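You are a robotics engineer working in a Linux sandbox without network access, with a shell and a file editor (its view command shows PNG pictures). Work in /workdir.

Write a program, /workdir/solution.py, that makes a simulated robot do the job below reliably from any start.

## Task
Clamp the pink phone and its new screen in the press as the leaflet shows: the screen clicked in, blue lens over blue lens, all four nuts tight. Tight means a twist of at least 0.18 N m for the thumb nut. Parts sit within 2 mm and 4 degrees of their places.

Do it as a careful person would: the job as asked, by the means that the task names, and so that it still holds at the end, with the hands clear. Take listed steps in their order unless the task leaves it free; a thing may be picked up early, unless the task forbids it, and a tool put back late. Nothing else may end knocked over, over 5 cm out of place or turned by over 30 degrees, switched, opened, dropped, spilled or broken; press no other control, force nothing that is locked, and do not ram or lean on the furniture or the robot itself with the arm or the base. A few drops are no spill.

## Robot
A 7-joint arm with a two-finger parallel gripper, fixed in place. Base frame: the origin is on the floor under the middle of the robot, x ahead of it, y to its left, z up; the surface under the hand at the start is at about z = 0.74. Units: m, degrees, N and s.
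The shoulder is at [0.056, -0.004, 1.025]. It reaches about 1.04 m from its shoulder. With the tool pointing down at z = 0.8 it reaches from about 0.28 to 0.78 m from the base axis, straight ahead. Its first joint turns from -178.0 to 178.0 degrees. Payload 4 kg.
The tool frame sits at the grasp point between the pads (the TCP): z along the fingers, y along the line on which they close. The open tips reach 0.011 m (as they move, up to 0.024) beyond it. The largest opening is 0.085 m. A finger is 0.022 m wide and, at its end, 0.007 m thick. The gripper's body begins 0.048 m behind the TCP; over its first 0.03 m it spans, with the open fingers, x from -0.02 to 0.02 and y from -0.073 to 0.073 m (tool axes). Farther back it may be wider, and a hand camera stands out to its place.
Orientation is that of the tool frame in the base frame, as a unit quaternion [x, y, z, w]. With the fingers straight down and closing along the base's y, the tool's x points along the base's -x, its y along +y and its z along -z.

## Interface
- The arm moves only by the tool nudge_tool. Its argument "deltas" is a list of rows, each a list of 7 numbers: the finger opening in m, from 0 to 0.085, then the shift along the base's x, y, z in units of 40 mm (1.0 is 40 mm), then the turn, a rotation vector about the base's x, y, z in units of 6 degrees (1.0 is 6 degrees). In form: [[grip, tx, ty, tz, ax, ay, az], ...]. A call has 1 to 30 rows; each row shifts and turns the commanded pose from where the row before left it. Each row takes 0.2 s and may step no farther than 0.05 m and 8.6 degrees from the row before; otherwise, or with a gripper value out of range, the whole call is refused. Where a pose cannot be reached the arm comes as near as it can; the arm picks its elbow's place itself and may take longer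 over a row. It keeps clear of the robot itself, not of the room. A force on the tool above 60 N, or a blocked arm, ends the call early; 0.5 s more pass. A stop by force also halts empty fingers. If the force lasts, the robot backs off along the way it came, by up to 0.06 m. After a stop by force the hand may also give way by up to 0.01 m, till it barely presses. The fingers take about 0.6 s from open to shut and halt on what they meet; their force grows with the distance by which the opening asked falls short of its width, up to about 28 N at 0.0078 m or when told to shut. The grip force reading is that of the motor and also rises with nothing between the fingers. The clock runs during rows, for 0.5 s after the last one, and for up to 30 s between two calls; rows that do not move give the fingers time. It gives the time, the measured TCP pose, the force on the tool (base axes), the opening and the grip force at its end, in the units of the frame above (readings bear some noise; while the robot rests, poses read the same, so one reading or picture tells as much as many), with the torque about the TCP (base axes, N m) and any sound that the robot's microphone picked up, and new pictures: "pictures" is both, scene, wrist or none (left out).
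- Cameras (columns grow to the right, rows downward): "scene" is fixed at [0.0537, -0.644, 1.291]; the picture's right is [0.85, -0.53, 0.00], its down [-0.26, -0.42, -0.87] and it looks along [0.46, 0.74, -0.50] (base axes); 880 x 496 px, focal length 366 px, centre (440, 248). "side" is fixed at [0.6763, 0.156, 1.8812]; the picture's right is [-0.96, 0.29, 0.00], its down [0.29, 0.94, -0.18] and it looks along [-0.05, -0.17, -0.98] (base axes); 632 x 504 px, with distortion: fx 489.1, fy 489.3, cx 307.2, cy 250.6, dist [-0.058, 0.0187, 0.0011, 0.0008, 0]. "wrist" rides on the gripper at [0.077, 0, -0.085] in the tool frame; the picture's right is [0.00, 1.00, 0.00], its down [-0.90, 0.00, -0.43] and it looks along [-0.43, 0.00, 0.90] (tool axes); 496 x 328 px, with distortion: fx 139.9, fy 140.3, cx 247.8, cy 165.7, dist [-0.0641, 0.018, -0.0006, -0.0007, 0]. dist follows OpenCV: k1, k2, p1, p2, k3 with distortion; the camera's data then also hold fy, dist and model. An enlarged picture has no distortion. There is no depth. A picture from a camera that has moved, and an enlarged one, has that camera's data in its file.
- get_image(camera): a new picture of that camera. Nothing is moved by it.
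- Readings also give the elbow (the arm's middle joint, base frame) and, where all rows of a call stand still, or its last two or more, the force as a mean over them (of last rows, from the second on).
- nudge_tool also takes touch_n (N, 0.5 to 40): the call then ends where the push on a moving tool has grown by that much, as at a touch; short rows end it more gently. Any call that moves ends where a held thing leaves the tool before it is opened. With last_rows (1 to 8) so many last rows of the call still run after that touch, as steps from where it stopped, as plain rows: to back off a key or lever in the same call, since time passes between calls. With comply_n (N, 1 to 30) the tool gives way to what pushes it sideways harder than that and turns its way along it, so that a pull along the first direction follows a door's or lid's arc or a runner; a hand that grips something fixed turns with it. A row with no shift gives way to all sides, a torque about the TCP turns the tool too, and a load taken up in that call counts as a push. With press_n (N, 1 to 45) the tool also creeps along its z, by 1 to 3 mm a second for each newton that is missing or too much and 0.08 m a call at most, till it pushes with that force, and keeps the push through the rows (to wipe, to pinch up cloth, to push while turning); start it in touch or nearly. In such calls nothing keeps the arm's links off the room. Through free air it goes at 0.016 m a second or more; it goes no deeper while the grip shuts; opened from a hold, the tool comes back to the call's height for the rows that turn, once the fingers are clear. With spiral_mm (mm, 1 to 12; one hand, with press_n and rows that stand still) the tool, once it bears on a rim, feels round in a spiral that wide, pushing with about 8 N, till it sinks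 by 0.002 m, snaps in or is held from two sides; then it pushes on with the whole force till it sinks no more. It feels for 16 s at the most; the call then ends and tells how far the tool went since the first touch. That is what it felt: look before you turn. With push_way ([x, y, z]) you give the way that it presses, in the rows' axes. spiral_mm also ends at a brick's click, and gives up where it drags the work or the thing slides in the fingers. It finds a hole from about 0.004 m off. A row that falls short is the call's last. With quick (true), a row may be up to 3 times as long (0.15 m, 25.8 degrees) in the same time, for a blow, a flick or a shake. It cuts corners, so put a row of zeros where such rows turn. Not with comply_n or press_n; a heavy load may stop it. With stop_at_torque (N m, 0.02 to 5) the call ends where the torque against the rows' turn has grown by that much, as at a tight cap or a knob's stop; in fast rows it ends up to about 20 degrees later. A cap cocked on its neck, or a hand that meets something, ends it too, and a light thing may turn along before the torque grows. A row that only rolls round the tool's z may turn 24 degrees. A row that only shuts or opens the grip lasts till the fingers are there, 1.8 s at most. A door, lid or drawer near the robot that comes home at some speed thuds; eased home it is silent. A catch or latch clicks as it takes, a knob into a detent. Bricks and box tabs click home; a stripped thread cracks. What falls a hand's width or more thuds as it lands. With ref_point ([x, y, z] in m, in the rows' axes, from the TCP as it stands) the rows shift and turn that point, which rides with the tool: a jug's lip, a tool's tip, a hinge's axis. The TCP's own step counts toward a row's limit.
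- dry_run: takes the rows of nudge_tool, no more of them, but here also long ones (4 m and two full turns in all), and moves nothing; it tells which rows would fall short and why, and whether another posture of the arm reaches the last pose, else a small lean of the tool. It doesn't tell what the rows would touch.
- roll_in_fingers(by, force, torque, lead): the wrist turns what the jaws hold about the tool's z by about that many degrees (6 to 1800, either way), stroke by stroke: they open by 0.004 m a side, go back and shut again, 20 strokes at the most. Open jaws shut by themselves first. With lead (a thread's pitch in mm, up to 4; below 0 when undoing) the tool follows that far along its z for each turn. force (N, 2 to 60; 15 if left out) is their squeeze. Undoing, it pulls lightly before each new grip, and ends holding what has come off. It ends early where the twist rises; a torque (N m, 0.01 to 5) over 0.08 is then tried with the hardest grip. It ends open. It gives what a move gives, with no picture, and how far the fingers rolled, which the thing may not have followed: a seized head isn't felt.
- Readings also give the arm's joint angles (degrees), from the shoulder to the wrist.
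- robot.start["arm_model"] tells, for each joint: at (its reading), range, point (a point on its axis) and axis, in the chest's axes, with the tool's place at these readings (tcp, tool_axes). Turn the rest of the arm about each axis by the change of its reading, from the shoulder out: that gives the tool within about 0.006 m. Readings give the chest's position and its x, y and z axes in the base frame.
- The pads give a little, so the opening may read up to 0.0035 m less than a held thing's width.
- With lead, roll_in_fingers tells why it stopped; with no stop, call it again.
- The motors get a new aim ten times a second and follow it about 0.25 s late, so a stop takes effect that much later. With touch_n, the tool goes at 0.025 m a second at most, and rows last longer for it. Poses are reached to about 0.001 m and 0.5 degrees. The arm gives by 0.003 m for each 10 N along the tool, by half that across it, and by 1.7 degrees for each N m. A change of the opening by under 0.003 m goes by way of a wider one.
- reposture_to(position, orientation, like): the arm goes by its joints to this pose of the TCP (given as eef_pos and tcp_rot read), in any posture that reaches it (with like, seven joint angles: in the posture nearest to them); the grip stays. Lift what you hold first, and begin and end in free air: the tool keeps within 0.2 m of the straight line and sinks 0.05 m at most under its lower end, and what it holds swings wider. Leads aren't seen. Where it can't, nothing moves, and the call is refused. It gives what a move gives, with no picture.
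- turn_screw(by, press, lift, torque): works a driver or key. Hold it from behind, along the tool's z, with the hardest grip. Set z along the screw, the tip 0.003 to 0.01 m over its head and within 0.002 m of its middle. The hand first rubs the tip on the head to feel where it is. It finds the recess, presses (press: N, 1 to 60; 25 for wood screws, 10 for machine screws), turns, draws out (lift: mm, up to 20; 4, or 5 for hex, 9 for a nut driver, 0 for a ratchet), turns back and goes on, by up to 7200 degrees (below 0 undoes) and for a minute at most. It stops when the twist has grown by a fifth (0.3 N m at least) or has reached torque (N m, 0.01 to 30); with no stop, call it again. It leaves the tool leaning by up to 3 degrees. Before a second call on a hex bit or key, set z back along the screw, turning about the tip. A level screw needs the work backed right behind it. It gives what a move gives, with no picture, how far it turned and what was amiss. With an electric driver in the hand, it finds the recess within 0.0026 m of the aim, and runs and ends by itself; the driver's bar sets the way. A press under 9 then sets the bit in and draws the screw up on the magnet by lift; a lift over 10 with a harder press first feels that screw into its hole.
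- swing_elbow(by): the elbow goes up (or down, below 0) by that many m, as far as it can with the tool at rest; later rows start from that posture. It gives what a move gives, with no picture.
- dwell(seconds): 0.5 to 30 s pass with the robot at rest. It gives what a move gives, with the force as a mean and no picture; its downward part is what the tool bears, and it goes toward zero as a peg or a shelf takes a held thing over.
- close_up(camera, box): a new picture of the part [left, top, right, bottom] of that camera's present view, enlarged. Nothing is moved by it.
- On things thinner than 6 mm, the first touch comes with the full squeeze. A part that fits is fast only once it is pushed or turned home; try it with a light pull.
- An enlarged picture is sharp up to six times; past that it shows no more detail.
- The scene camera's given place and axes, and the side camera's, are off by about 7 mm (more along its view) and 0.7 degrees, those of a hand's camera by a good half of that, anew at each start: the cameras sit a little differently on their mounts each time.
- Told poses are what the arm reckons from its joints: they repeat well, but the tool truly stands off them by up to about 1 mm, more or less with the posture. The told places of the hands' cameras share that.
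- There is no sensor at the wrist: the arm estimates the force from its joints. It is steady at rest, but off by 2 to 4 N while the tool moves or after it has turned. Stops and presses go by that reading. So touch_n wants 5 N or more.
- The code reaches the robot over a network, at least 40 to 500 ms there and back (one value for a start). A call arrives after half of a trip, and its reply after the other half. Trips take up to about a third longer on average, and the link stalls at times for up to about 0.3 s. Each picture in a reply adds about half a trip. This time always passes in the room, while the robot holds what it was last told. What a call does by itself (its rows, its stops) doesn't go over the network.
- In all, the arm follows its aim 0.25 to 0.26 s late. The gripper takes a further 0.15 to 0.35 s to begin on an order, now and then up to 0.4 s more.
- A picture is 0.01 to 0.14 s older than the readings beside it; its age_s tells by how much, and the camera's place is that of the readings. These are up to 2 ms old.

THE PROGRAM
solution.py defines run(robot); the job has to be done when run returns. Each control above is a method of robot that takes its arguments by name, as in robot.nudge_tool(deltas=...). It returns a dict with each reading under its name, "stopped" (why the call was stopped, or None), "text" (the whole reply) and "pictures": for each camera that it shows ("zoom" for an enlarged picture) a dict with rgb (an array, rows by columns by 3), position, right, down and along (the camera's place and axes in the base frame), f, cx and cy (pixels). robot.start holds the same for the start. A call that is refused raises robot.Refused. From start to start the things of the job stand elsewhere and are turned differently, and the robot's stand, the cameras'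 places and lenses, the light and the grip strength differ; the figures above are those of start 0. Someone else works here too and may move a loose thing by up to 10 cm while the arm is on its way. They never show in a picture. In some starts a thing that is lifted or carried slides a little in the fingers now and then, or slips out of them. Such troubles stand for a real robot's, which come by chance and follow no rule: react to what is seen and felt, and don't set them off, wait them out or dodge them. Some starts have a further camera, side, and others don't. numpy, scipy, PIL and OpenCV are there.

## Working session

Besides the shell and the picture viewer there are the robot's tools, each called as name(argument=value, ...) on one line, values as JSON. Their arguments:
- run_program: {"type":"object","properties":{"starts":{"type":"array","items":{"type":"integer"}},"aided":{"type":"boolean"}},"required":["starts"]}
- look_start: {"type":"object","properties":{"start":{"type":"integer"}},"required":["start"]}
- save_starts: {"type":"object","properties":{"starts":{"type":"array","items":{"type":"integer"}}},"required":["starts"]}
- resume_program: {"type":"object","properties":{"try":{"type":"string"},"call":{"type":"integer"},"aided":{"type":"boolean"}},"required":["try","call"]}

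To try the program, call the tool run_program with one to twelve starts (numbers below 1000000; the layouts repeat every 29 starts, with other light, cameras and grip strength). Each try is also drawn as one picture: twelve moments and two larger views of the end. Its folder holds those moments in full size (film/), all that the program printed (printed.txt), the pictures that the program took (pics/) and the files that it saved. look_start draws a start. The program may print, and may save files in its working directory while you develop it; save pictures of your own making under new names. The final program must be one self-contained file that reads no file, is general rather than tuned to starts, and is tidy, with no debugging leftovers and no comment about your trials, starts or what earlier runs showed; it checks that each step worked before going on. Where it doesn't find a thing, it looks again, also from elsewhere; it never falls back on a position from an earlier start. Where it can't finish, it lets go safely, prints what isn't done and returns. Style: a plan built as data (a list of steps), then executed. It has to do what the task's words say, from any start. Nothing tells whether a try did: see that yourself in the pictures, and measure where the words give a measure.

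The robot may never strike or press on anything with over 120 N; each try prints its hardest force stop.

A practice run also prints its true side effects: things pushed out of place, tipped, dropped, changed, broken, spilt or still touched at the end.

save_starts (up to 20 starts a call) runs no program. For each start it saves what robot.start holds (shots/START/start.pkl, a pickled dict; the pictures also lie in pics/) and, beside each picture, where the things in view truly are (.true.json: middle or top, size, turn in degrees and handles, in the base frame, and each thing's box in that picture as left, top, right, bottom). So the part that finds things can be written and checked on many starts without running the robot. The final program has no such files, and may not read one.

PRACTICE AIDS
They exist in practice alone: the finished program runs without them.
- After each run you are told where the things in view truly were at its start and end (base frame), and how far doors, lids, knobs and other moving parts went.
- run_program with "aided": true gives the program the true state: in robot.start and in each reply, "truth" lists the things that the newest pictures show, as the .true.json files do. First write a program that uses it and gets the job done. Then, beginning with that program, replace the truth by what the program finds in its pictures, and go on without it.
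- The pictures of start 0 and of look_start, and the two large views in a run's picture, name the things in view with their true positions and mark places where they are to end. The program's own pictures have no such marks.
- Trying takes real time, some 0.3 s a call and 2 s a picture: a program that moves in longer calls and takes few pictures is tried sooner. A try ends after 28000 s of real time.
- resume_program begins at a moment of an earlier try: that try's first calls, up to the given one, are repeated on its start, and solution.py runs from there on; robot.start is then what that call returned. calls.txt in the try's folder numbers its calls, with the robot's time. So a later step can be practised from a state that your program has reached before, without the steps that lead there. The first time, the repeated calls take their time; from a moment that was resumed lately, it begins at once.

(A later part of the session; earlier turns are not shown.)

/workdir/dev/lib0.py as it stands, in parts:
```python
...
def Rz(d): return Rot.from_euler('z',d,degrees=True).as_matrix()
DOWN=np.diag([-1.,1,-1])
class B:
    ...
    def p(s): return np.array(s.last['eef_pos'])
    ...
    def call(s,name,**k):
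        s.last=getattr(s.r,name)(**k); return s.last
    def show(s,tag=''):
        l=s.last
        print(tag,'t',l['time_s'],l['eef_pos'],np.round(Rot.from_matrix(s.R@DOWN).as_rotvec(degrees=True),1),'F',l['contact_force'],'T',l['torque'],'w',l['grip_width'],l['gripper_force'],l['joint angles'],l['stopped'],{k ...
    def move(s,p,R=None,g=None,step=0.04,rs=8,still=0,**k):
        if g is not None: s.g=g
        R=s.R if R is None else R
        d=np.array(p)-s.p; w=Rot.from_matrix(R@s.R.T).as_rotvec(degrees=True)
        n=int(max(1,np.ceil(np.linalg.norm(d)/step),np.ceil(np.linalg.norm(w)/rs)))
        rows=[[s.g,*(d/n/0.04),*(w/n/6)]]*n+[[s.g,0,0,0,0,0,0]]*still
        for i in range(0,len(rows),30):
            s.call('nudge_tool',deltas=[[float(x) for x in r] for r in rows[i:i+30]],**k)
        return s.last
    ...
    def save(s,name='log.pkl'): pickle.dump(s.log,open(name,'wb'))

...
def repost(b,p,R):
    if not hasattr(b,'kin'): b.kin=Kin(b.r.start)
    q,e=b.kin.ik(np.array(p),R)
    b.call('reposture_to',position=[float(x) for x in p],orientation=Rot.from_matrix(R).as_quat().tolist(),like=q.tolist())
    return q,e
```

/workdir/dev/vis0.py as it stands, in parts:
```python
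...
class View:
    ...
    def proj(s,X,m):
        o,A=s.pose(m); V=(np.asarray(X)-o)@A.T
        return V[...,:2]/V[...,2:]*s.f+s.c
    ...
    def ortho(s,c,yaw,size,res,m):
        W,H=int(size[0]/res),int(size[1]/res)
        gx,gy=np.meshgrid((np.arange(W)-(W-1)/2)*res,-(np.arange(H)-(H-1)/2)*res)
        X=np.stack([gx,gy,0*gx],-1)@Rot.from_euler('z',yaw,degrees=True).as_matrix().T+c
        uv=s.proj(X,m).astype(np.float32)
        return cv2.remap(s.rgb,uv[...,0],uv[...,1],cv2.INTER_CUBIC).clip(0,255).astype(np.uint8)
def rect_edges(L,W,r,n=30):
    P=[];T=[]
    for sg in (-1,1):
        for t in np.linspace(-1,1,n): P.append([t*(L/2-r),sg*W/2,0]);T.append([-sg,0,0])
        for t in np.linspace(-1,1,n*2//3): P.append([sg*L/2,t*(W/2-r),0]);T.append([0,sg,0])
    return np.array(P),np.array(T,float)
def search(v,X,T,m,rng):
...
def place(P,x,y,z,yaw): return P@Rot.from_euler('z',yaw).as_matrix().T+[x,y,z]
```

View /workdir/pics/a.png

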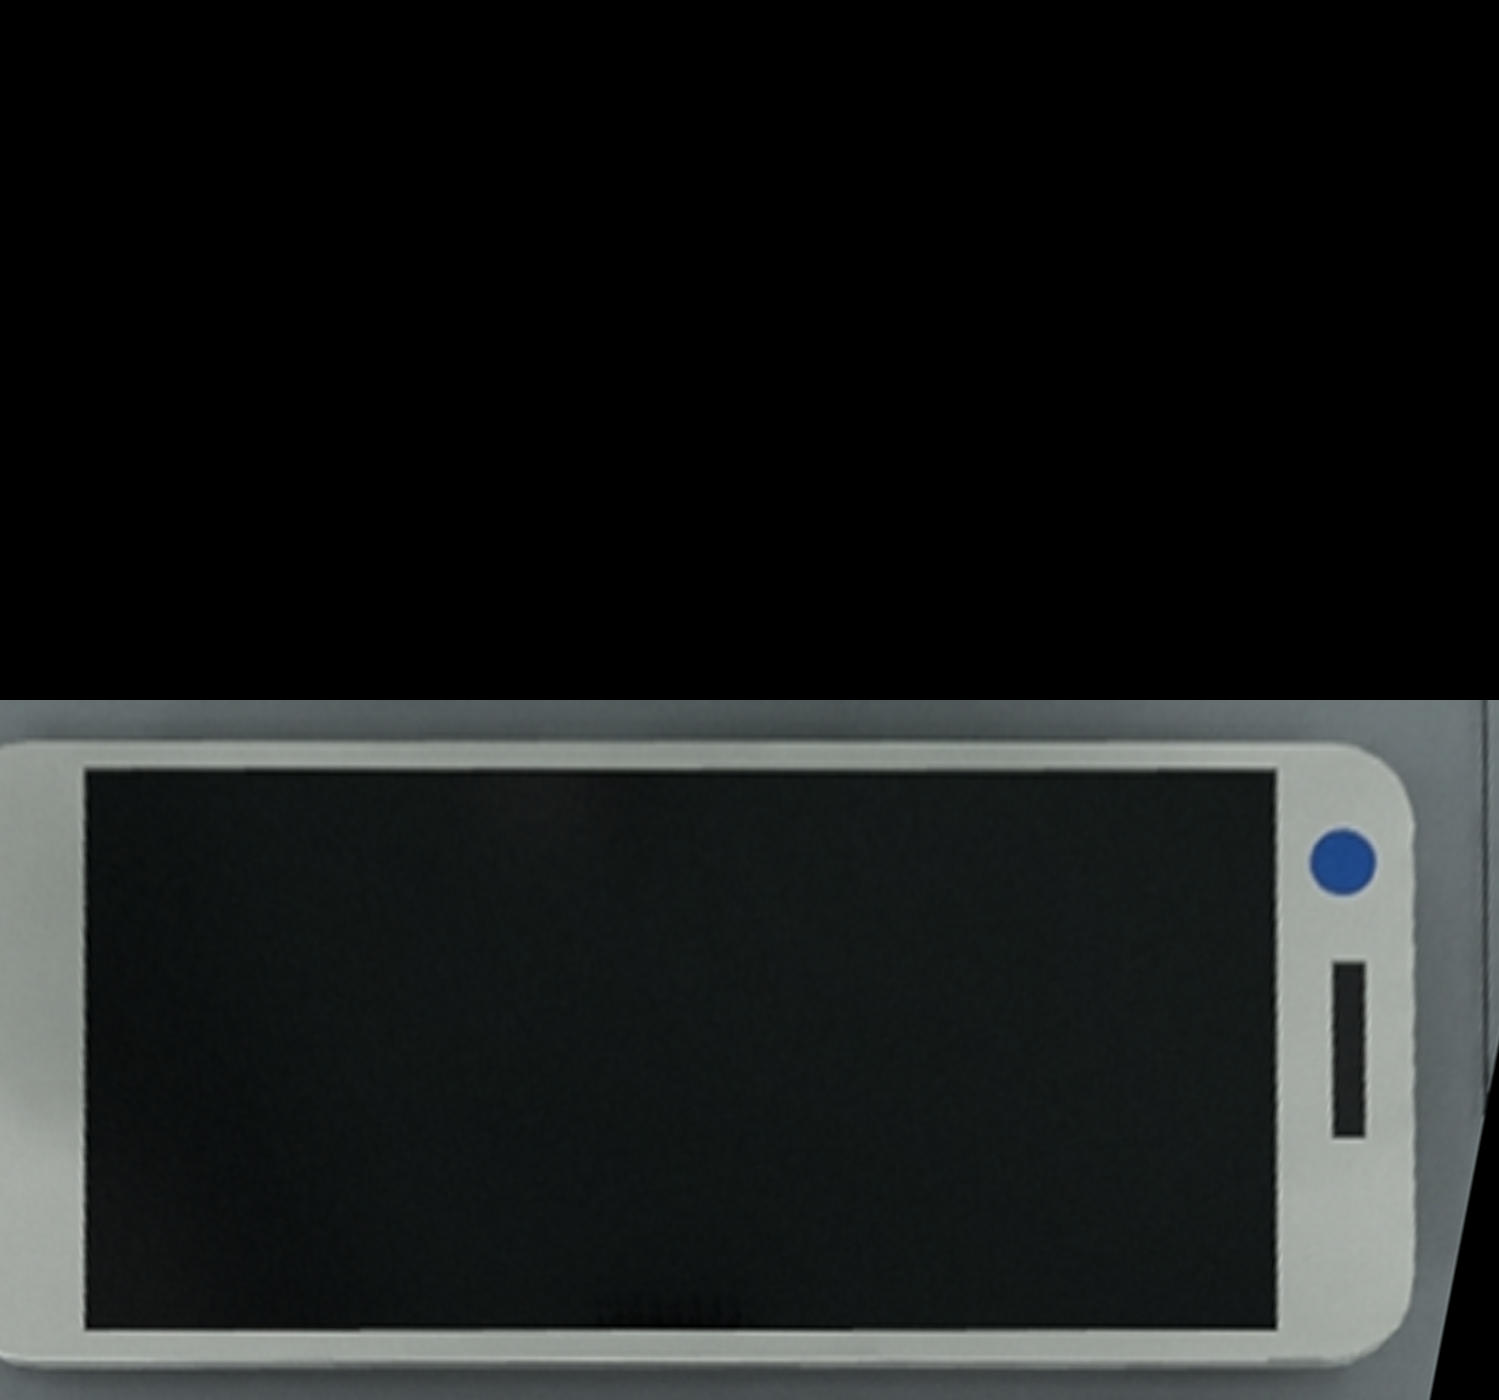

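```bash
cd /workdir/dev && cat > cal1.py <<'E'
from vis0 import *
from PIL import Image
logs=pickle.load(open('/workdir/runs/004_start0/log.pkl','rb'))
l3=pickle.load(open('/workdir/runs/003_start0/log.pkl','rb'))
V=[View(l['pic']) for l in logs if l['tag']=='press']+[View(l3[i]['pic']) for i in (0,1,5)]
x=np.load('cal0.npy'); x[9]=np.pi/2
def model(x):
    P,T=rect_edges(x[10],x[11],0.012); return place(P,*x[6:10]),place(T,0,0,0,x[9])
for rng in (8,6,3,3):
    X,T=model(x); M=[search(v,X,T,x[:6],rng) for v in V]
    def res(x,split=False):
        X,_=model(x); r=[(((v.proj(X,x[:6])-m)*n).sum(1))[ok] for v,(m,n,ok) in zip(V,M)]
        return r if split else np.r_[np.concatenate(r),x[:3]/0.004*0.3,(x[8]-0.748)*3000]
    x=least_squares(res,x,loss='cauchy',f_scale=rng/6,x_scale=1e-3).x
print(np.round(x[:3]*1e3,2),np.round(np.degrees(x[3:6]),2),np.round(x[6:],4),np.round([np.median(abs(r)) for r in res(x,True)],2))
print('offset in tool axes',logs[0]['R'].T@V[0].A.T@x[:3])
np.save('cal1.npy',x); mt=x[:6]
ph=[View(l['pic']) for l in l3 if l['tag']=='phone']; sc=[View(l['pic']) for l in l3 if l['tag']=='screen'][0]
a=ph[0].ortho(np.array([0.563,0.17,0.759]),-74,(0.15,0.07),1e-4,mt); b=sc.ortho(np.array([0.647,0.195,0.754]),-74,(0.15,0.07),1e-4,mt)
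for im in (a,b): 
    cv2.rectangle(im,(70,55),(1430,645),(0,255,0),1)
Image.fromarray(np.vstack([a,b])).save('/workdir/pics/a.png')
E
python3 cal1.py
```

```text
[ 1.7  -2.53 16.  ] [ 0.28  0.48 -0.15] [ 0.6397 -0.0293  0.748   1.5723  0.2255  0.1236] [0.05 0.14 0.14 0.15 0.2  0.28 0.13 0.2  0.06 0.17 0.14 0.3 ]
offset in tool axes [-0.00457955  0.00167699  0.01554507]
```

View /workdir/pics/a.png

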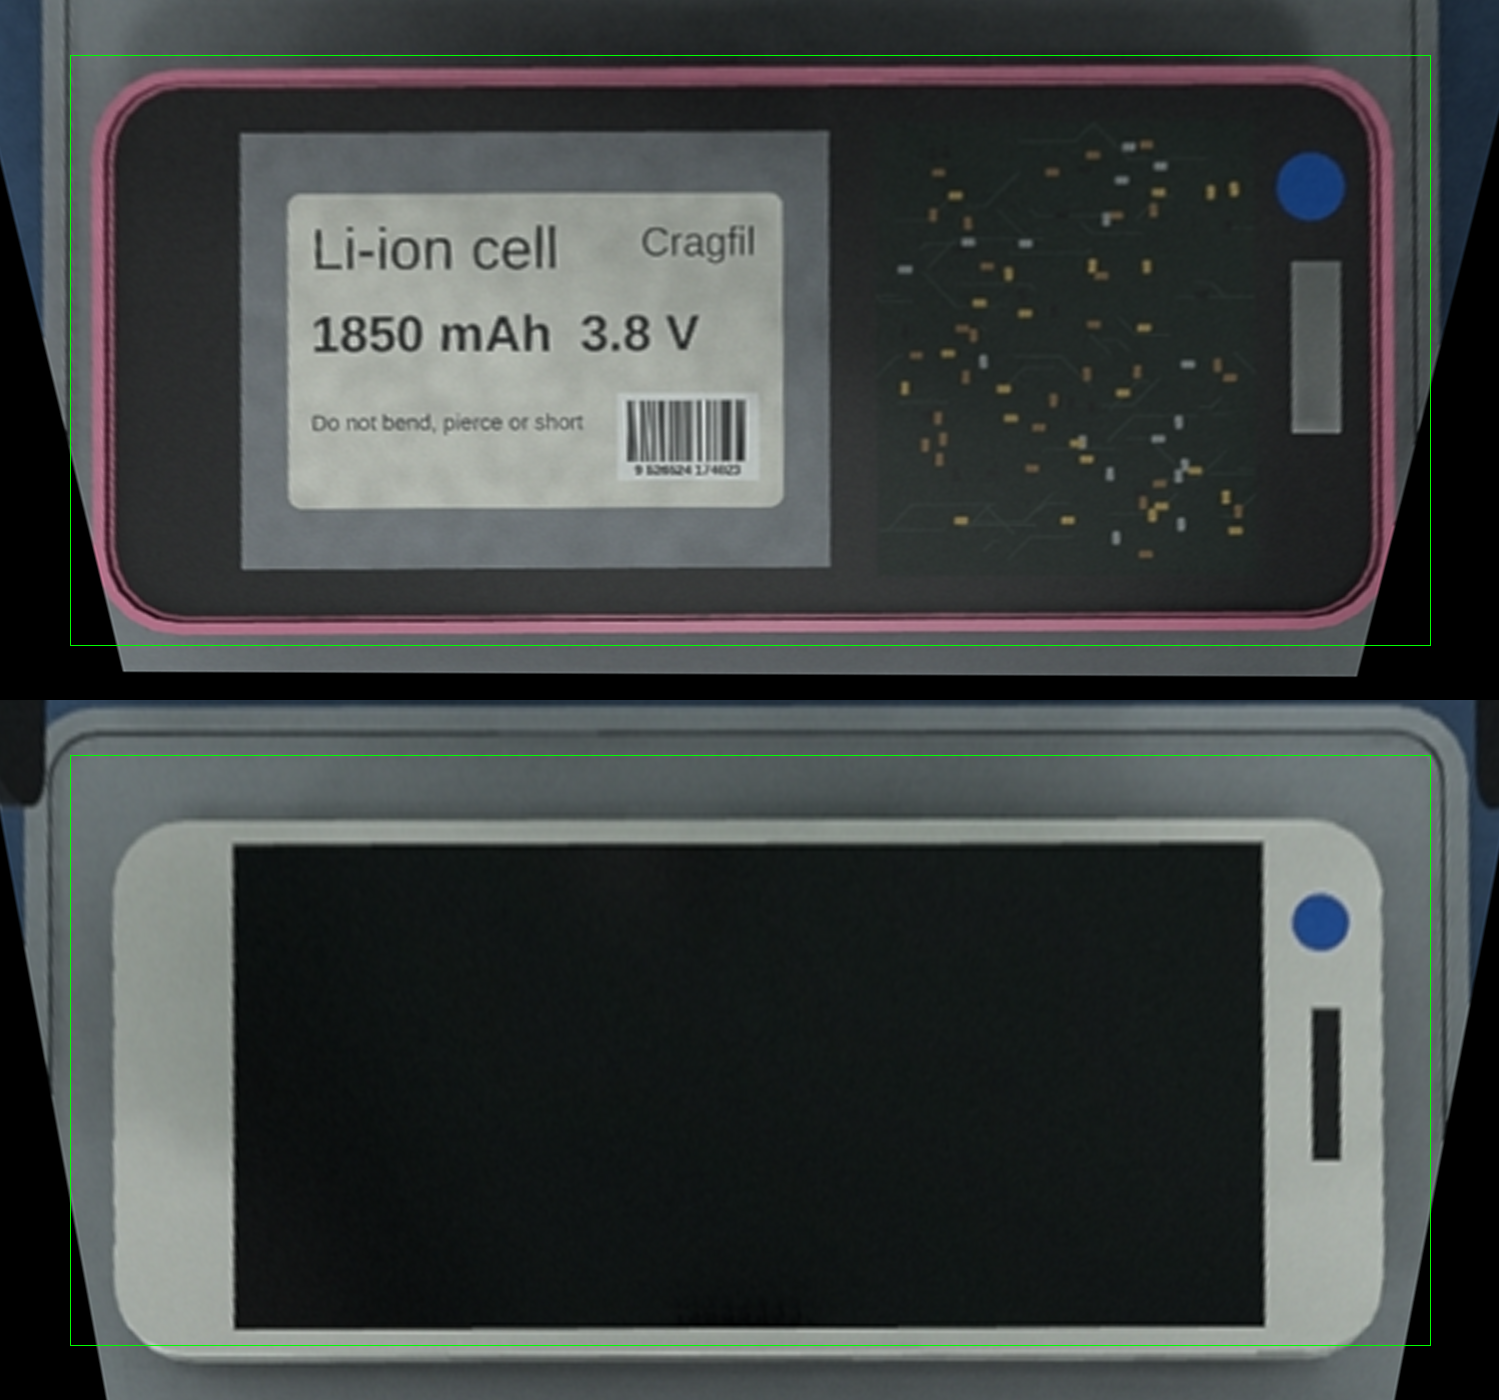

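```bash
cd /workdir/dev && sed -i 's/x\[8\]-0.748/x[8]-0.7545/' cal1.py && cat >> cal1.py <<'E'
def grid(im,res,step=0.005):
    H,W=im.shape[:2]; im=im.copy()
    for k in range(-40,41):
        u=int(round((W-1)/2+k*step/res)); v=int(round((H-1)/2+k*step/res)); c=(0,255,0) if k%2==0 else (255,255,0)
        if 0<=u<W: cv2.line(im,(u,0),(u,12 if k else H),c,1)
        if 0<=v<H: cv2.line(im,(0,v),(12 if k else W,v),c,1)
    return im
g=lambda t:[View(l['pic']) for l in l3 if l['tag']==t][0]
br=lambda im,k:(np.clip((im/255.)**0.7*k,0,1)*255).astype(np.uint8)
a=grid(br(g('stop').ortho(np.array([0.651,0.385,0.764]),97+90,(0.09,0.05),1e-4,mt),1.3),1e-4)
b=grid(g('nut').ortho(np.array([0.451,-0.18,0.754]),0,(0.05,0.05),1e-4,mt),1e-4)
c=grid(br(g('bar').ortho(np.array([0.693,-0.295,0.761]),-88,(0.14,0.04),1e-4,mt),2.5),1e-4)
Image.fromarray(np.vstack([np.hstack([a,b]),c])).save('/workdir/pics/a.png')
# triangulate pin and stud tops from the bright discs
def tri(guess,r):
    X=np.array(guess,float); obs=[]
    allv=V+[View(l['pic']) for l in logs if l['tag']=='pin']+[View(l3[i]['pic']) for i in (2,3,4)]
    th=np.linspace(0,2*np.pi,24,endpoint=False); P=np.c_[np.cos(th),np.sin(th),0*th]; T=np.c_[-np.sin(th),np.cos(th),0*th]
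    y=np.r_[X,r]
    for rng in (5,4,3,2,2):
        M=[search(v,P*y[3]+y[:3],T,mt,rng) for v in allv]
        f=least_squares(lambda y:np.concatenate([((v.proj(P*y[3]+y[:3],mt)-m)*n).sum(1)[ok] for v,(m,n,ok) in zip(allv,M)]),y,loss='cauchy',f_scale=rng/4,x_scale=1e-3); y=f.x
    return y,np.median(abs(f.fun))
np.set_printoptions(suppress=True)
ims=[]
for z in (0.7545,0.770,0.805):
    acc=np.mean([v.ortho(np.array([x[6],x[7],z]),90,(0.24,0.14),4e-4,mt) for v in (V[2],V[3],V[9],V[8],V[0],V[5])],0).astype(np.uint8)
    ims.append(grid(acc,4e-4,0.01))
Image.fromarray(np.hstack(ims)).save('/workdir/pics/b.png')
E
python3 cal1.py
```

```text
[ 1.66  0.24 10.15] [ 0.28  0.48 -0.15] [ 0.6397 -0.0293  0.7545  1.5723  0.2255  0.1236] [0.05 0.15 0.13 0.14 0.2  0.27 0.11 0.19 0.06 0.16 0.15 0.3 ]
offset in tool axes [-0.00457087  0.00165107  0.00906676]Traceback (most recent call last):
  File "/workdir/dev/cal1.py", line 35, in <module>
    Image.fromarray(np.vstack([np.hstack([a,b]),c])).save('/workdir/pics/a.png')
                    ~~~~~~~~~^^^^^^^^^^^^^^^^^^^^^^
    return _nx.concatenate(arrs, 0, dtype=dtype, casting=casting)
           ~~~~~~~~~~~~~~~^^^^^^^^^^^^^^^^^^^^^^^^^^^^^^^^^^^^^^^
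ValueError: all the input array dimensions except for the concatenation axis must match exactly, but along dimension 1, the array at index 0 has size 1399 and the array at index 1 has size 1400
```

View /workdir/pics/a.png

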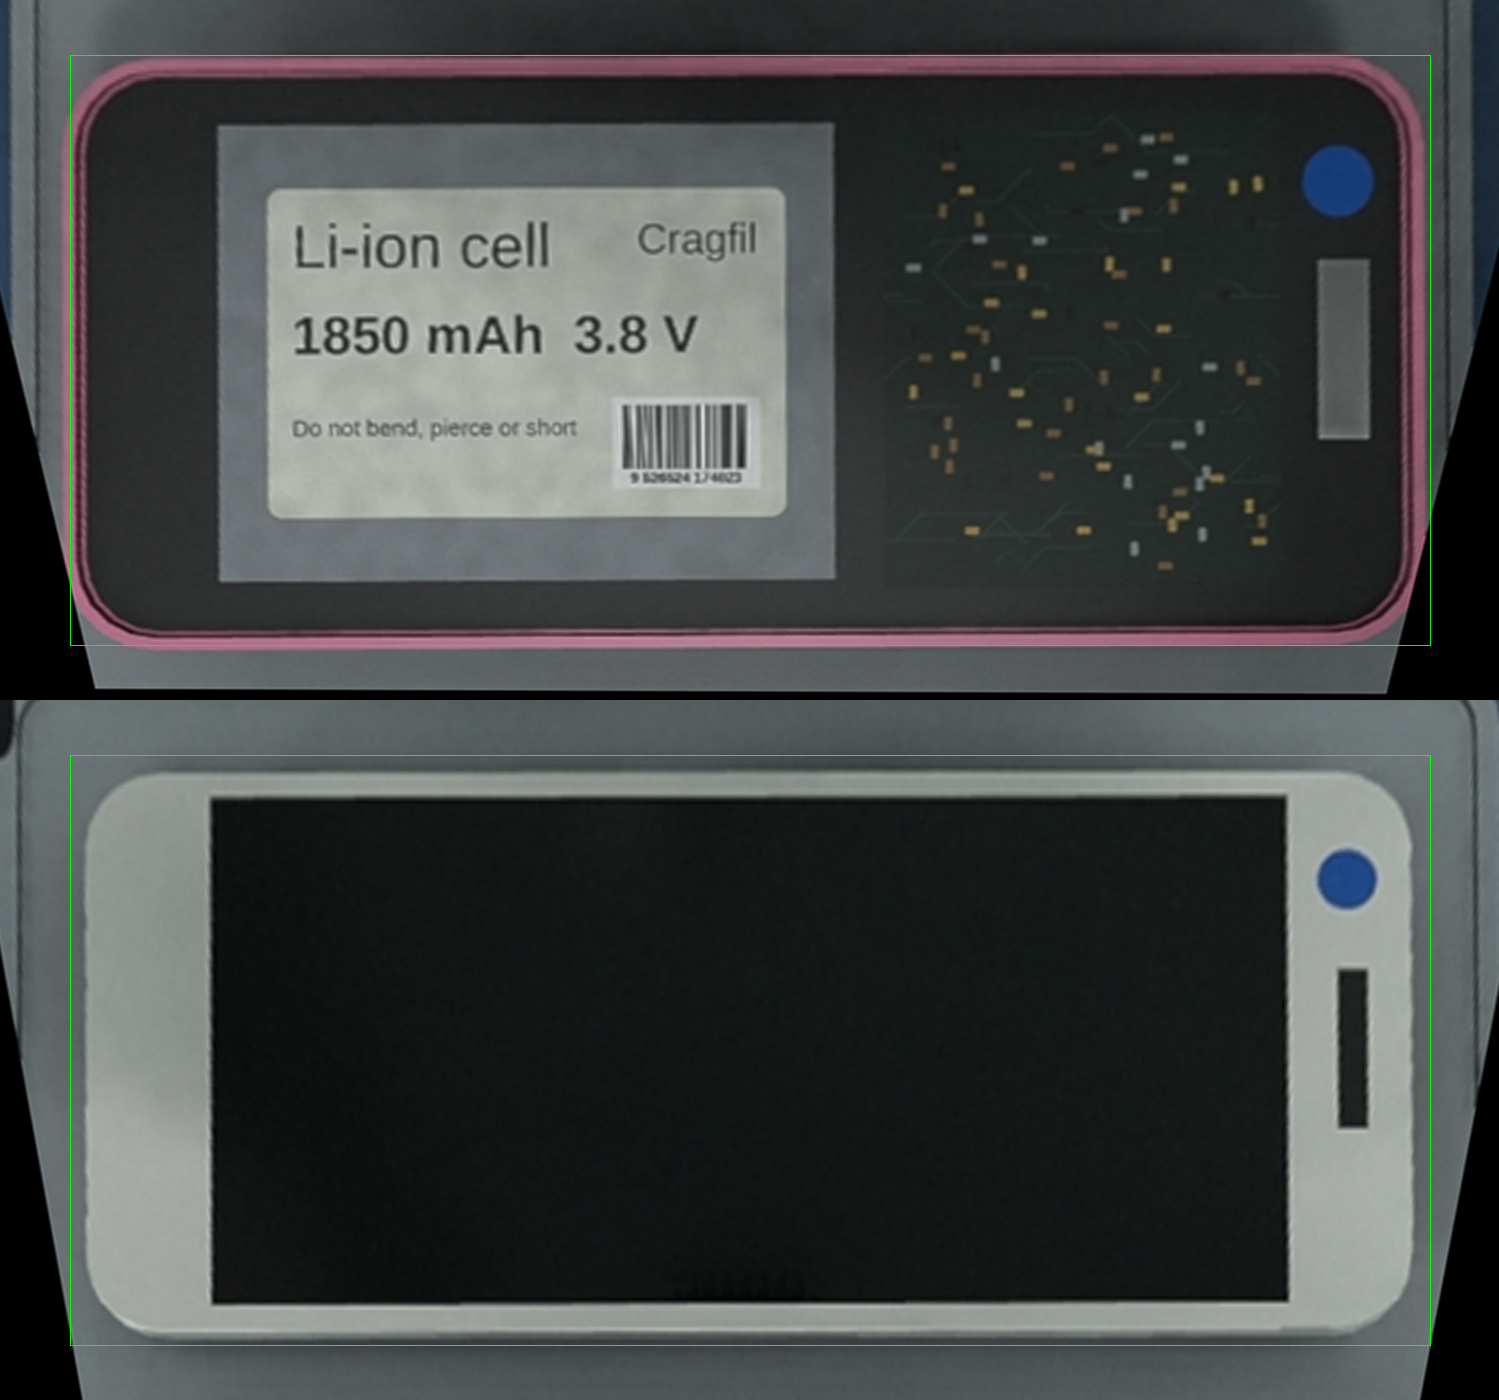

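View /workdir/pics/b.png

```text
The path /workdir/pics/b.png does not exist. Please provide a valid path.
```

```bash
cd /workdir/dev && sed -i 's/W,H=int(size\[0\]\/res),int(size\[1\]\/res)/W,H=round(size[0]\/res),round(size[1]\/res)/' vis0.py && python3 cal1.py
```

```text
[ 1.66  0.24 10.15] [ 0.28  0.48 -0.15] [ 0.6397 -0.0293  0.7545  1.5723  0.2255  0.1236] [0.05 0.15 0.13 0.14 0.2  0.27 0.11 0.19 0.06 0.16 0.15 0.3 ]
offset in tool axes [-0.00457087  0.00165107  0.00906676]
```

View /workdir/pics/a.png

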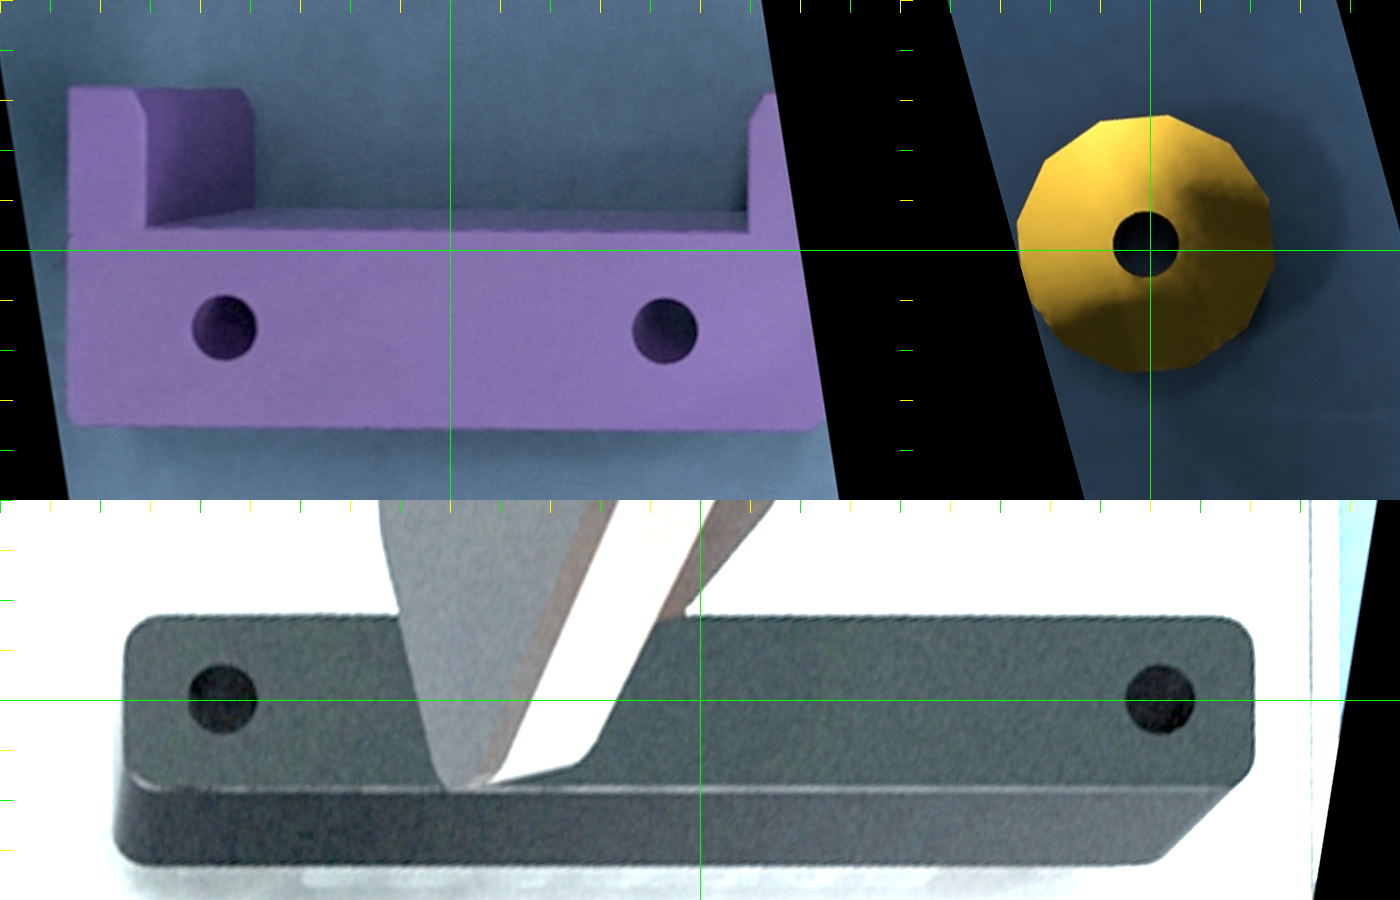

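View /workdir/pics/b.png

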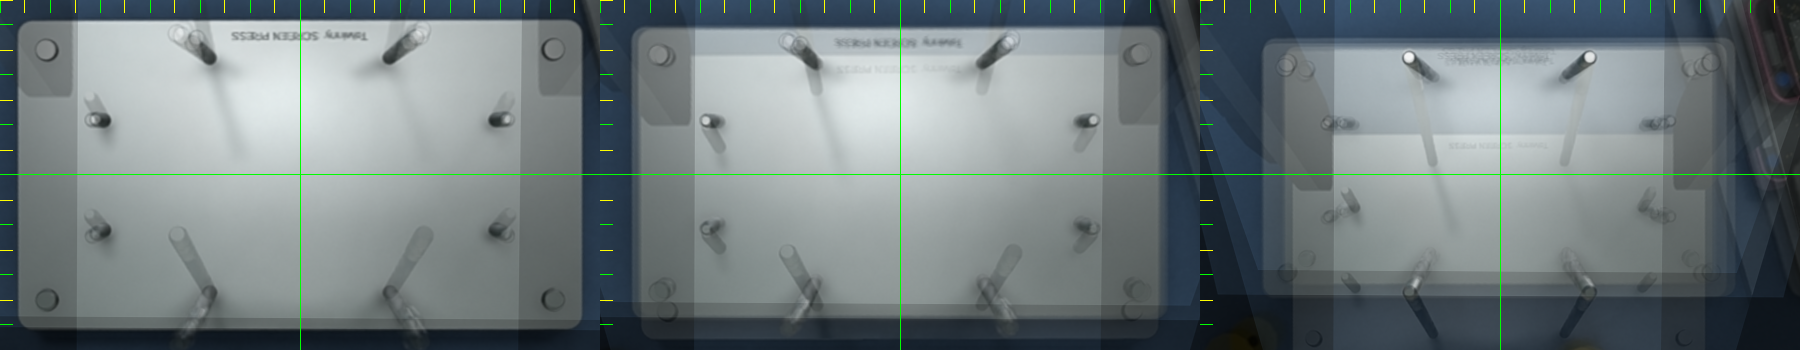

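```bash
cd /workdir/dev && cat >> cal1.py <<'E'
Rp=Rot.from_euler('z',x[9]).as_matrix()
for su in (-1,1):
  for sv in (-1,1):
    for nm,g_,r in (('stud',[0.036*su,0.047*sv,0.0505],0.0021),('pin',[0.0786*su,0.022*sv,0.013],0.0017)):
        y,e=tri(Rp@g_+x[6:9],r); print(nm,np.round(Rp.T@(y[:3]-x[6:9])*1e3,2),round(y[3]*1e3,2),round(e,2))
E
python3 cal1.py
```

```text
[ 1.66  0.24 10.15] [ 0.28  0.48 -0.15] [ 0.6397 -0.0293  0.7545  1.5723  0.2255  0.1236] [0.05 0.15 0.13 0.14 0.2  0.27 0.11 0.19 0.06 0.16 0.15 0.3 ]
offset in tool axes [-0.00457087  0.00165107  0.00906676]
stud [-36.05 -46.81  51.84] 2.22 0.84
pin [-78.45 -22.24  13.82] 1.92 0.64
stud [-36.04  46.75  51.81] 1.97 0.28
pin [-78.53  21.86  13.18] 1.62 0.38
stud [ 35.68 -47.14  50.65] 2.98 0.52
pin [ 78.32 -22.07  13.51] 1.7 0.59
stud [35.75 46.82 51.77] 2.0 0.29
pin [78.29 21.89 13.49] 1.67 0.5
```

```bash
cd /workdir && cat > solution.py <<'E'
import sys,os,time
sys.path.insert(0,'/workdir/dev')
from lib0 import *
def run(robot):
    b=B(robot)
    R=Rz(-90)@DOWN; p=np.array([0.64,-0.03,0.87])
    repost(b,p,R)
    st={'p':p.copy(),'R':R}
    def step(d,tag,n=1,still=0,w=(0,0,0),**k):
        d=np.array(d)*1e-3; w=np.array(w,float)
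        b.call('nudge_tool',deltas=[[0.06,*map(float,d/n/0.04),*map(float,w/n/6)]]*n+[[0.06,0,0,0,0,0,0]]*still,**k)
        st['p']+=d; st['R']=Rot.from_rotvec(w,degrees=True).as_matrix()@st['R']
        print(tag,round(b.last['time_s'],1),np.round((b.p-st['p'])*1e3,1),np.round(Rot.from_matrix(b.R@st['R'].T).as_rotvec(degrees=True),2),b.last['contact_force'],b.last['stopped'])
    step([0,0,0],'zero'); step([0,0,0],'zero',still=4)
    for i in range(6): step([0.3,0,0],'x+')
    for i in range(6): step([0,-0.3,0],'y-')
    for i in range(5): step([0,0,-5],'z-')
    for i in range(4): step([0,0,-2],'z- slow',n=4)
    for i in range(4): step([0,0,0],'yaw',w=(0,0,0.15))
    step([0,0,30],'up'); step([0,0,-30],'down',n=3); step([0,0,0],'zero',still=4)
    step([0,0,30],'up'); step([0,0,-30],'down',n=3); 
    step([0,0,30],'up'); step([0,0,-30],'down touch',n=10,touch_n=8); 
    step([-1.8,1.8,0],'back'); step([0,0,-20],'down',n=5)
    b.move([0.64,-0.03,0.785],R,g=0.04); b.move([0.64,-0.03,0.765],R,step=0.001,touch_n=6); b.show('touch base')
    b.call('nudge_tool',deltas=[[0.04,0,0,0,0,0,0]]*5,press_n=10); b.show('press 10')
    b.call('nudge_tool',deltas=[[0.04,0,0,0,0,0,0]]*5,press_n=25); b.show('press 25')
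    b.call('nudge_tool',deltas=[[0.04,0,0,0,0,0,0]]*3); b.show('hold')
    b.call('nudge_tool',deltas=[[0.04,0,0,0.25,0,0,0]]); b.show('up 10')
    b.move([0.64,-0.03,0.87],R)
E
```

```text
(no output)
```

run_program(starts=[0], aided=true)

```text
start 0: the program ran to its end; ended at 54 s after 44 calls; force stops 0; side effects: none; picture: runs/005_start0/film.png
truly, at the start (base frame, m): end stop middle [0.837, -0.378, 0.752], turned -176.0 degrees; end stop middle [0.651, 0.385, 0.752], turned 97.0 degrees; silicone bed middle [0.478, 0.146, 0.754], turned -74.0 degrees; pink phone body middle [0.563, 0.17, 0.755], turned -74.0 degrees; pressing pad middle [0.539, -0.301, 0.754], turned -88.0 degrees; pressure plate middle [0.627, -0.297, 0.755], turned -88.0 degrees; cross bar middle [0.693, -0.295, 0.756], turned -88.0 degrees; cross bar middle [0.741, -0.293, 0.756], turned -88.0 degrees; white phone screen middle [0.647, 0.195, 0.752], turned -74.0 degrees; thumb nut middle [0.748, 0.015, 0.747], turned 57.0 degrees; thumb nut middle [0.451, -0.18, 0.747], turned -130.0 degrees; thumb nut middle [0.76, 0.088, 0.747], turned 87.0 degrees; thumb nut middle [0.732, -0.159, 0.747], turned -105.0 degrees; phone parts board middle [0.563, 0.17, 0.745], turned -74.0 degrees
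truly, at the end (base frame, m): end stop middle [0.837, -0.378, 0.752], turned -176.0 degrees; end stop middle [0.651, 0.385, 0.752], turned 97.0 degrees; silicone bed middle [0.478, 0.146, 0.754], turned -74.0 degrees; pink phone body middle [0.563, 0.17, 0.755], turned -74.0 degrees; pressing pad middle [0.539, -0.301, 0.754], turned -88.0 degrees; pressure plate middle [0.627, -0.297, 0.755], turned -88.0 degrees; cross bar middle [0.693, -0.295, 0.756], turned -88.0 degrees; cross bar middle [0.741, -0.293, 0.756], turned -88.0 degrees; white phone screen middle [0.647, 0.195, 0.752], turned -74.0 degrees; thumb nut middle [0.748, 0.015, 0.747], turned 57.0 degrees; thumb nut middle [0.451, -0.18, 0.747], turned -130.0 degrees; thumb nut middle [0.76, 0.088, 0.747], turned 87.0 degrees; thumb nut middle [0.732, -0.159, 0.747], turned -105.0 degrees; screen press leaflet middle [0.889, -0.03, 0.873], turned -90.0 degrees; phone parts board middle [0.563, 0.17, 0.745], turned -74.0 degrees; press parts board middle [0.627, -0.297, 0.745], turned -88.0 degrees
 [ 0.08  0.24 -0.14] [1.3, -1.4, 0.4] None
yaw 29.5 [ 0.  -0.3  0.6] [ 0.08  0.24 -0.29] [0.7, -1.8, 1.0] None
yaw 30.3 [ 0.1 -0.5 -0.8] [0.08 0.24 0.05] [0.2, -1.3, 0.6] None
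up 31.1 [0.4 0.  0.4] [ 0.   -0.16  0.05] [0.2, 0.6, -1.0] None
down 32.4 [ 0.4  0.  -0.3] [0.   0.   0.05] [0.3, 1.0, 2.2] None
zero 34.0 [0.4 0.  0.4] [ 0.   -0.16  0.05] [0.2, -0.3, 3.5] None
up 34.8 [0.1 0.2 0.2] [ 0.   -0.16  0.05] [0.1, -2.0, -4.1] None
down 36.0 [-0.7  0.3  0.1] [ 0.   -0.16  0.05] [-1.4, 0.1, 1.5] None
up 36.9 [-0.6 -0.1  0.1] [ 0.08 -0.08  0.05] [0.0, 0.2, -1.5] None
down touch 39.5 [ 0.   0.  -0.5] [0.   0.   0.05] [0.0, -1.5, -0.2] None
back 40.3 [ 0.   0.2 -0.1] [ 0.   -0.16  0.05] [0.0, -1.4, -0.5] None
down 41.9 [0.4 0.3 0.6] [ 0.   -0.16  0.05] [-0.1, -1.0, -0.7] None
touch base t 46.2 [0.64, -0.0304, 0.776] [  0.    0.  -89.9] F [-0.8, -0.1, 3.4] T [0.08, -0.06, 0.06] w 0.0405 0.1 [-3.9, 52.6, -1.4, 75.7, 1.4, 51.7, 92.3] stopped in row 12: the force on the tool changed by as much as was asked; the commanded pose now lies on the row's line, as far along as the tool got {"joints allow a turn about the tool's z of": [310.0, -120.0], 'stopped in row 12': "the force on the tool changed by as much as was asked; the commanded pose now lies on the row's line, as far along as the tool got"}
press 10 t 47.8 [0.6402, -0.0304, 0.7759] [  0.    0.  -89.9] F [-2.2, -1.0, 10.5] T [0.13, 0.04, 0.11] w 0.0408 1.2 [-3.9, 52.7, -1.5, 75.6, 1.5, 51.7, 92.2] None {'mean force': [-2.21, -0.56, 8.71], "joints allow a turn about the tool's z of": [310.0, -120.0]}
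press 25 t 49.4 [0.6414, -0.0303, 0.7756] [ -0.1   0.3 -90.2] F [-6.2, -0.2, 23.3] T [0.06, 0.26, 0.11] w 0.0424 5.7 [-3.9, 53.0, -1.5, 75.0, 1.4, 52.3, 92.0] None {'mean force': [-5.01, -0.51, 21.44], "joints allow a turn about the tool's z of": [310.0, -120.0]}
hold t 50.6 [0.6414, -0.0303, 0.7756] [ -0.1   0.3 -90.2] F [-6.3, -0.2, 23.7] T [0.07, 0.26, 0.12] w 0.0424 5.6 [-3.9, 53.0, -1.5, 75.0, 1.4, 52.3, 92.0] None {'mean force': [-6.32, -0.26, 23.64], "joints allow a turn about the tool's z of": [310.0, -120.0]}
up 10 t 51.6 [0.6404, -0.0302, 0.7762] [ -0.1   0.3 -90.2] F [-2.5, 0.0, 0.7] T [0.03, -0.24, -0.02] w 0.04 0.0 [-4.0, 52.8, -1.7, 75.3, 1.6, 52.1, 91.9] stopped in row 1: the held thing left the tool; the commanded pose is now the measured one {"joints allow a turn about the tool's z of": [310.0, -120.0], 'stopped in row 1': 'the held thing left the tool; the commanded pose is now the measured one'}
```

```bash
cd /workdir; cut -c1-330 runs/005_start0/printed.txt | head -37
```

```text
zero 5.7 [0.2 0.1 0.4] [0.08 0.24 0.16] [-1.7, 0.7, -0.7] None
zero 7.4 [0.2 0.1 0.4] [0.08 0.24 0.16] [-1.4, 1.0, -0.7] None
x+ 8.2 [-0.1  0.1  0.4] [0.08 0.24 0.16] [-1.1, 0.8, -0.1] None
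x+ 9.0 [-0.3  0.1  0.4] [0.08 0.24 0.16] [-0.7, 1.1, 0.7] None
x+ 9.8 [-0.7  0.1  0.4] [0.08 0.24 0.16] [-0.8, 0.2, 0.2] None
x+ 10.7 [ 0.  -0.7  0.3] [0.08 0.24 0.16] [-0.4, 0.5, -2.1] None
x+ 11.5 [0.3 0.4 0.2] [0.08 0.24 0.16] [0.3, -1.8, -1.1] None
x+ 12.3 [-0.1  0.3  0.2] [0.08 0.24 0.16] [-0.5, -2.1, -0.5] None
y- 13.1 [-0.1  0.6  0.3] [0.08 0.24 0.16] [-0.8, -1.8, -0.2] None
y- 13.9 [ 0.1 -0.8  0.4] [0.08 0.24 0.16] [0.0, -0.8, -0.3] None
y- 14.8 [ 0.  -0.3  0.3] [0.08 0.24 0.16] [-1.2, 0.1, 0.2] None
y- 15.6 [0.1 0.  0.4] [0.08 0.24 0.16] [-1.0, -0.7, 0.9] None
y- 16.4 [0.1 0.3 0.4] [0.08 0.24 0.16] [-1.5, -0.4, 0.9] None
y- 17.2 [-0.4 -0.3  0.3] [0.08 0.24 0.16] [-1.7, 0.4, -2.0] None
z- 18.1 [-0.2 -0.2 -0.1] [0.08 0.24 0.16] [1.9, 1.1, 1.1] None
z- 18.9 [ 0.1 -0.2  0.2] [0.08 0.24 0.16] [-0.5, -0.3, -0.2] None
z- 19.7 [-0.2 -0.2 -0.4] [0.08 0.24 0.16] [-0.3, 2.0, 1.3] None
z- 20.5 [-0.2 -0.2  0.2] [0.08 0.24 0.16] [0.5, 1.1, 0.3] None
z- 21.4 [0.  0.  0.1] [0.08 0.24 0.16] [-0.5, 0.1, 0.4] None
z- slow 22.8 [ 0.1 -0.2  0.5] [0.08 0.24 0.16] [0.6, -2.1, -0.7] None
z- slow 24.2 [ 0.1 -0.2  0.8] [0.08 0.24 0.16] [3.0, -1.3, 0.4] None
z- slow 25.6 [ 0.1 -0.3  0.6] [0.08 0.24 0.16] [1.8, -0.9, 0.9] None
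z- slow 27.0 [-0.1 -0.3  0.4] [0.08 0.24 0.16] [1.5, -0.5, -0.5] None
yaw 27.9 [ 0.  -0.3  0.7] [0.08 0.24 0.01] [0.8, -1.4, 0.3] None
yaw 28.7 [ 0.  -0.3  0.6] [ 0.08  0.24 -0.14] [1.3, -1.4, 0.4] None
yaw 29.5 [ 0.  -0.3  0.6] [ 0.08  0.24 -0.29] [0.7, -1.8, 1.0] None
yaw 30.3 [ 0.1 -0.5 -0.8] [0.08 0.24 0.05] [0.2, -1.3, 0.6] None
up 31.1 [0.4 0.  0.4] [ 0.   -0.16  0.05] [0.2, 0.6, -1.0] None
down 32.4 [ 0.4  0.  -0.3] [0.   0.   0.05] [0.3, 1.0, 2.2] None
zero 34.0 [0.4 0.  0.4] [ 0.   -0.16  0.05] [0.2, -0.3, 3.5] None
up 34.8 [0.1 0.2 0.2] [ 0.   -0.16  0.05] [0.1, -2.0, -4.1] None
down 36.0 [-0.7  0.3  0.1] [ 0.   -0.16  0.05] [-1.4, 0.1, 1.5] None
up 36.9 [-0.6 -0.1  0.1] [ 0.08 -0.08  0.05] [0.0, 0.2, -1.5] None
down touch 39.5 [ 0.   0.  -0.5] [0.   0.   0.05] [0.0, -1.5, -0.2] None
back 40.3 [ 0.   0.2 -0.1] [ 0.   -0.16  0.05] [0.0, -1.4, -0.5] None
down 41.9 [0.4 0.3 0.6] [ 0.   -0.16  0.05] [-0.1, -1.0, -0.7] None
touch base t 46.2 [0.64, -0.0304, 0.776] [  0.    0.  -89.9] F [-0.8, -0.1, 3.4] T [0.08, -0.06, 0.06] w 0.0405 0.1 [-3.9, 52.6, -1.4, 75.7, 1.4, 51.7, 92.3] stopped in row 12: the force on the tool changed by as much as was asked; the commanded pose now lies on the row's line, as far along as the tool got {"joints allow a turn 
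```

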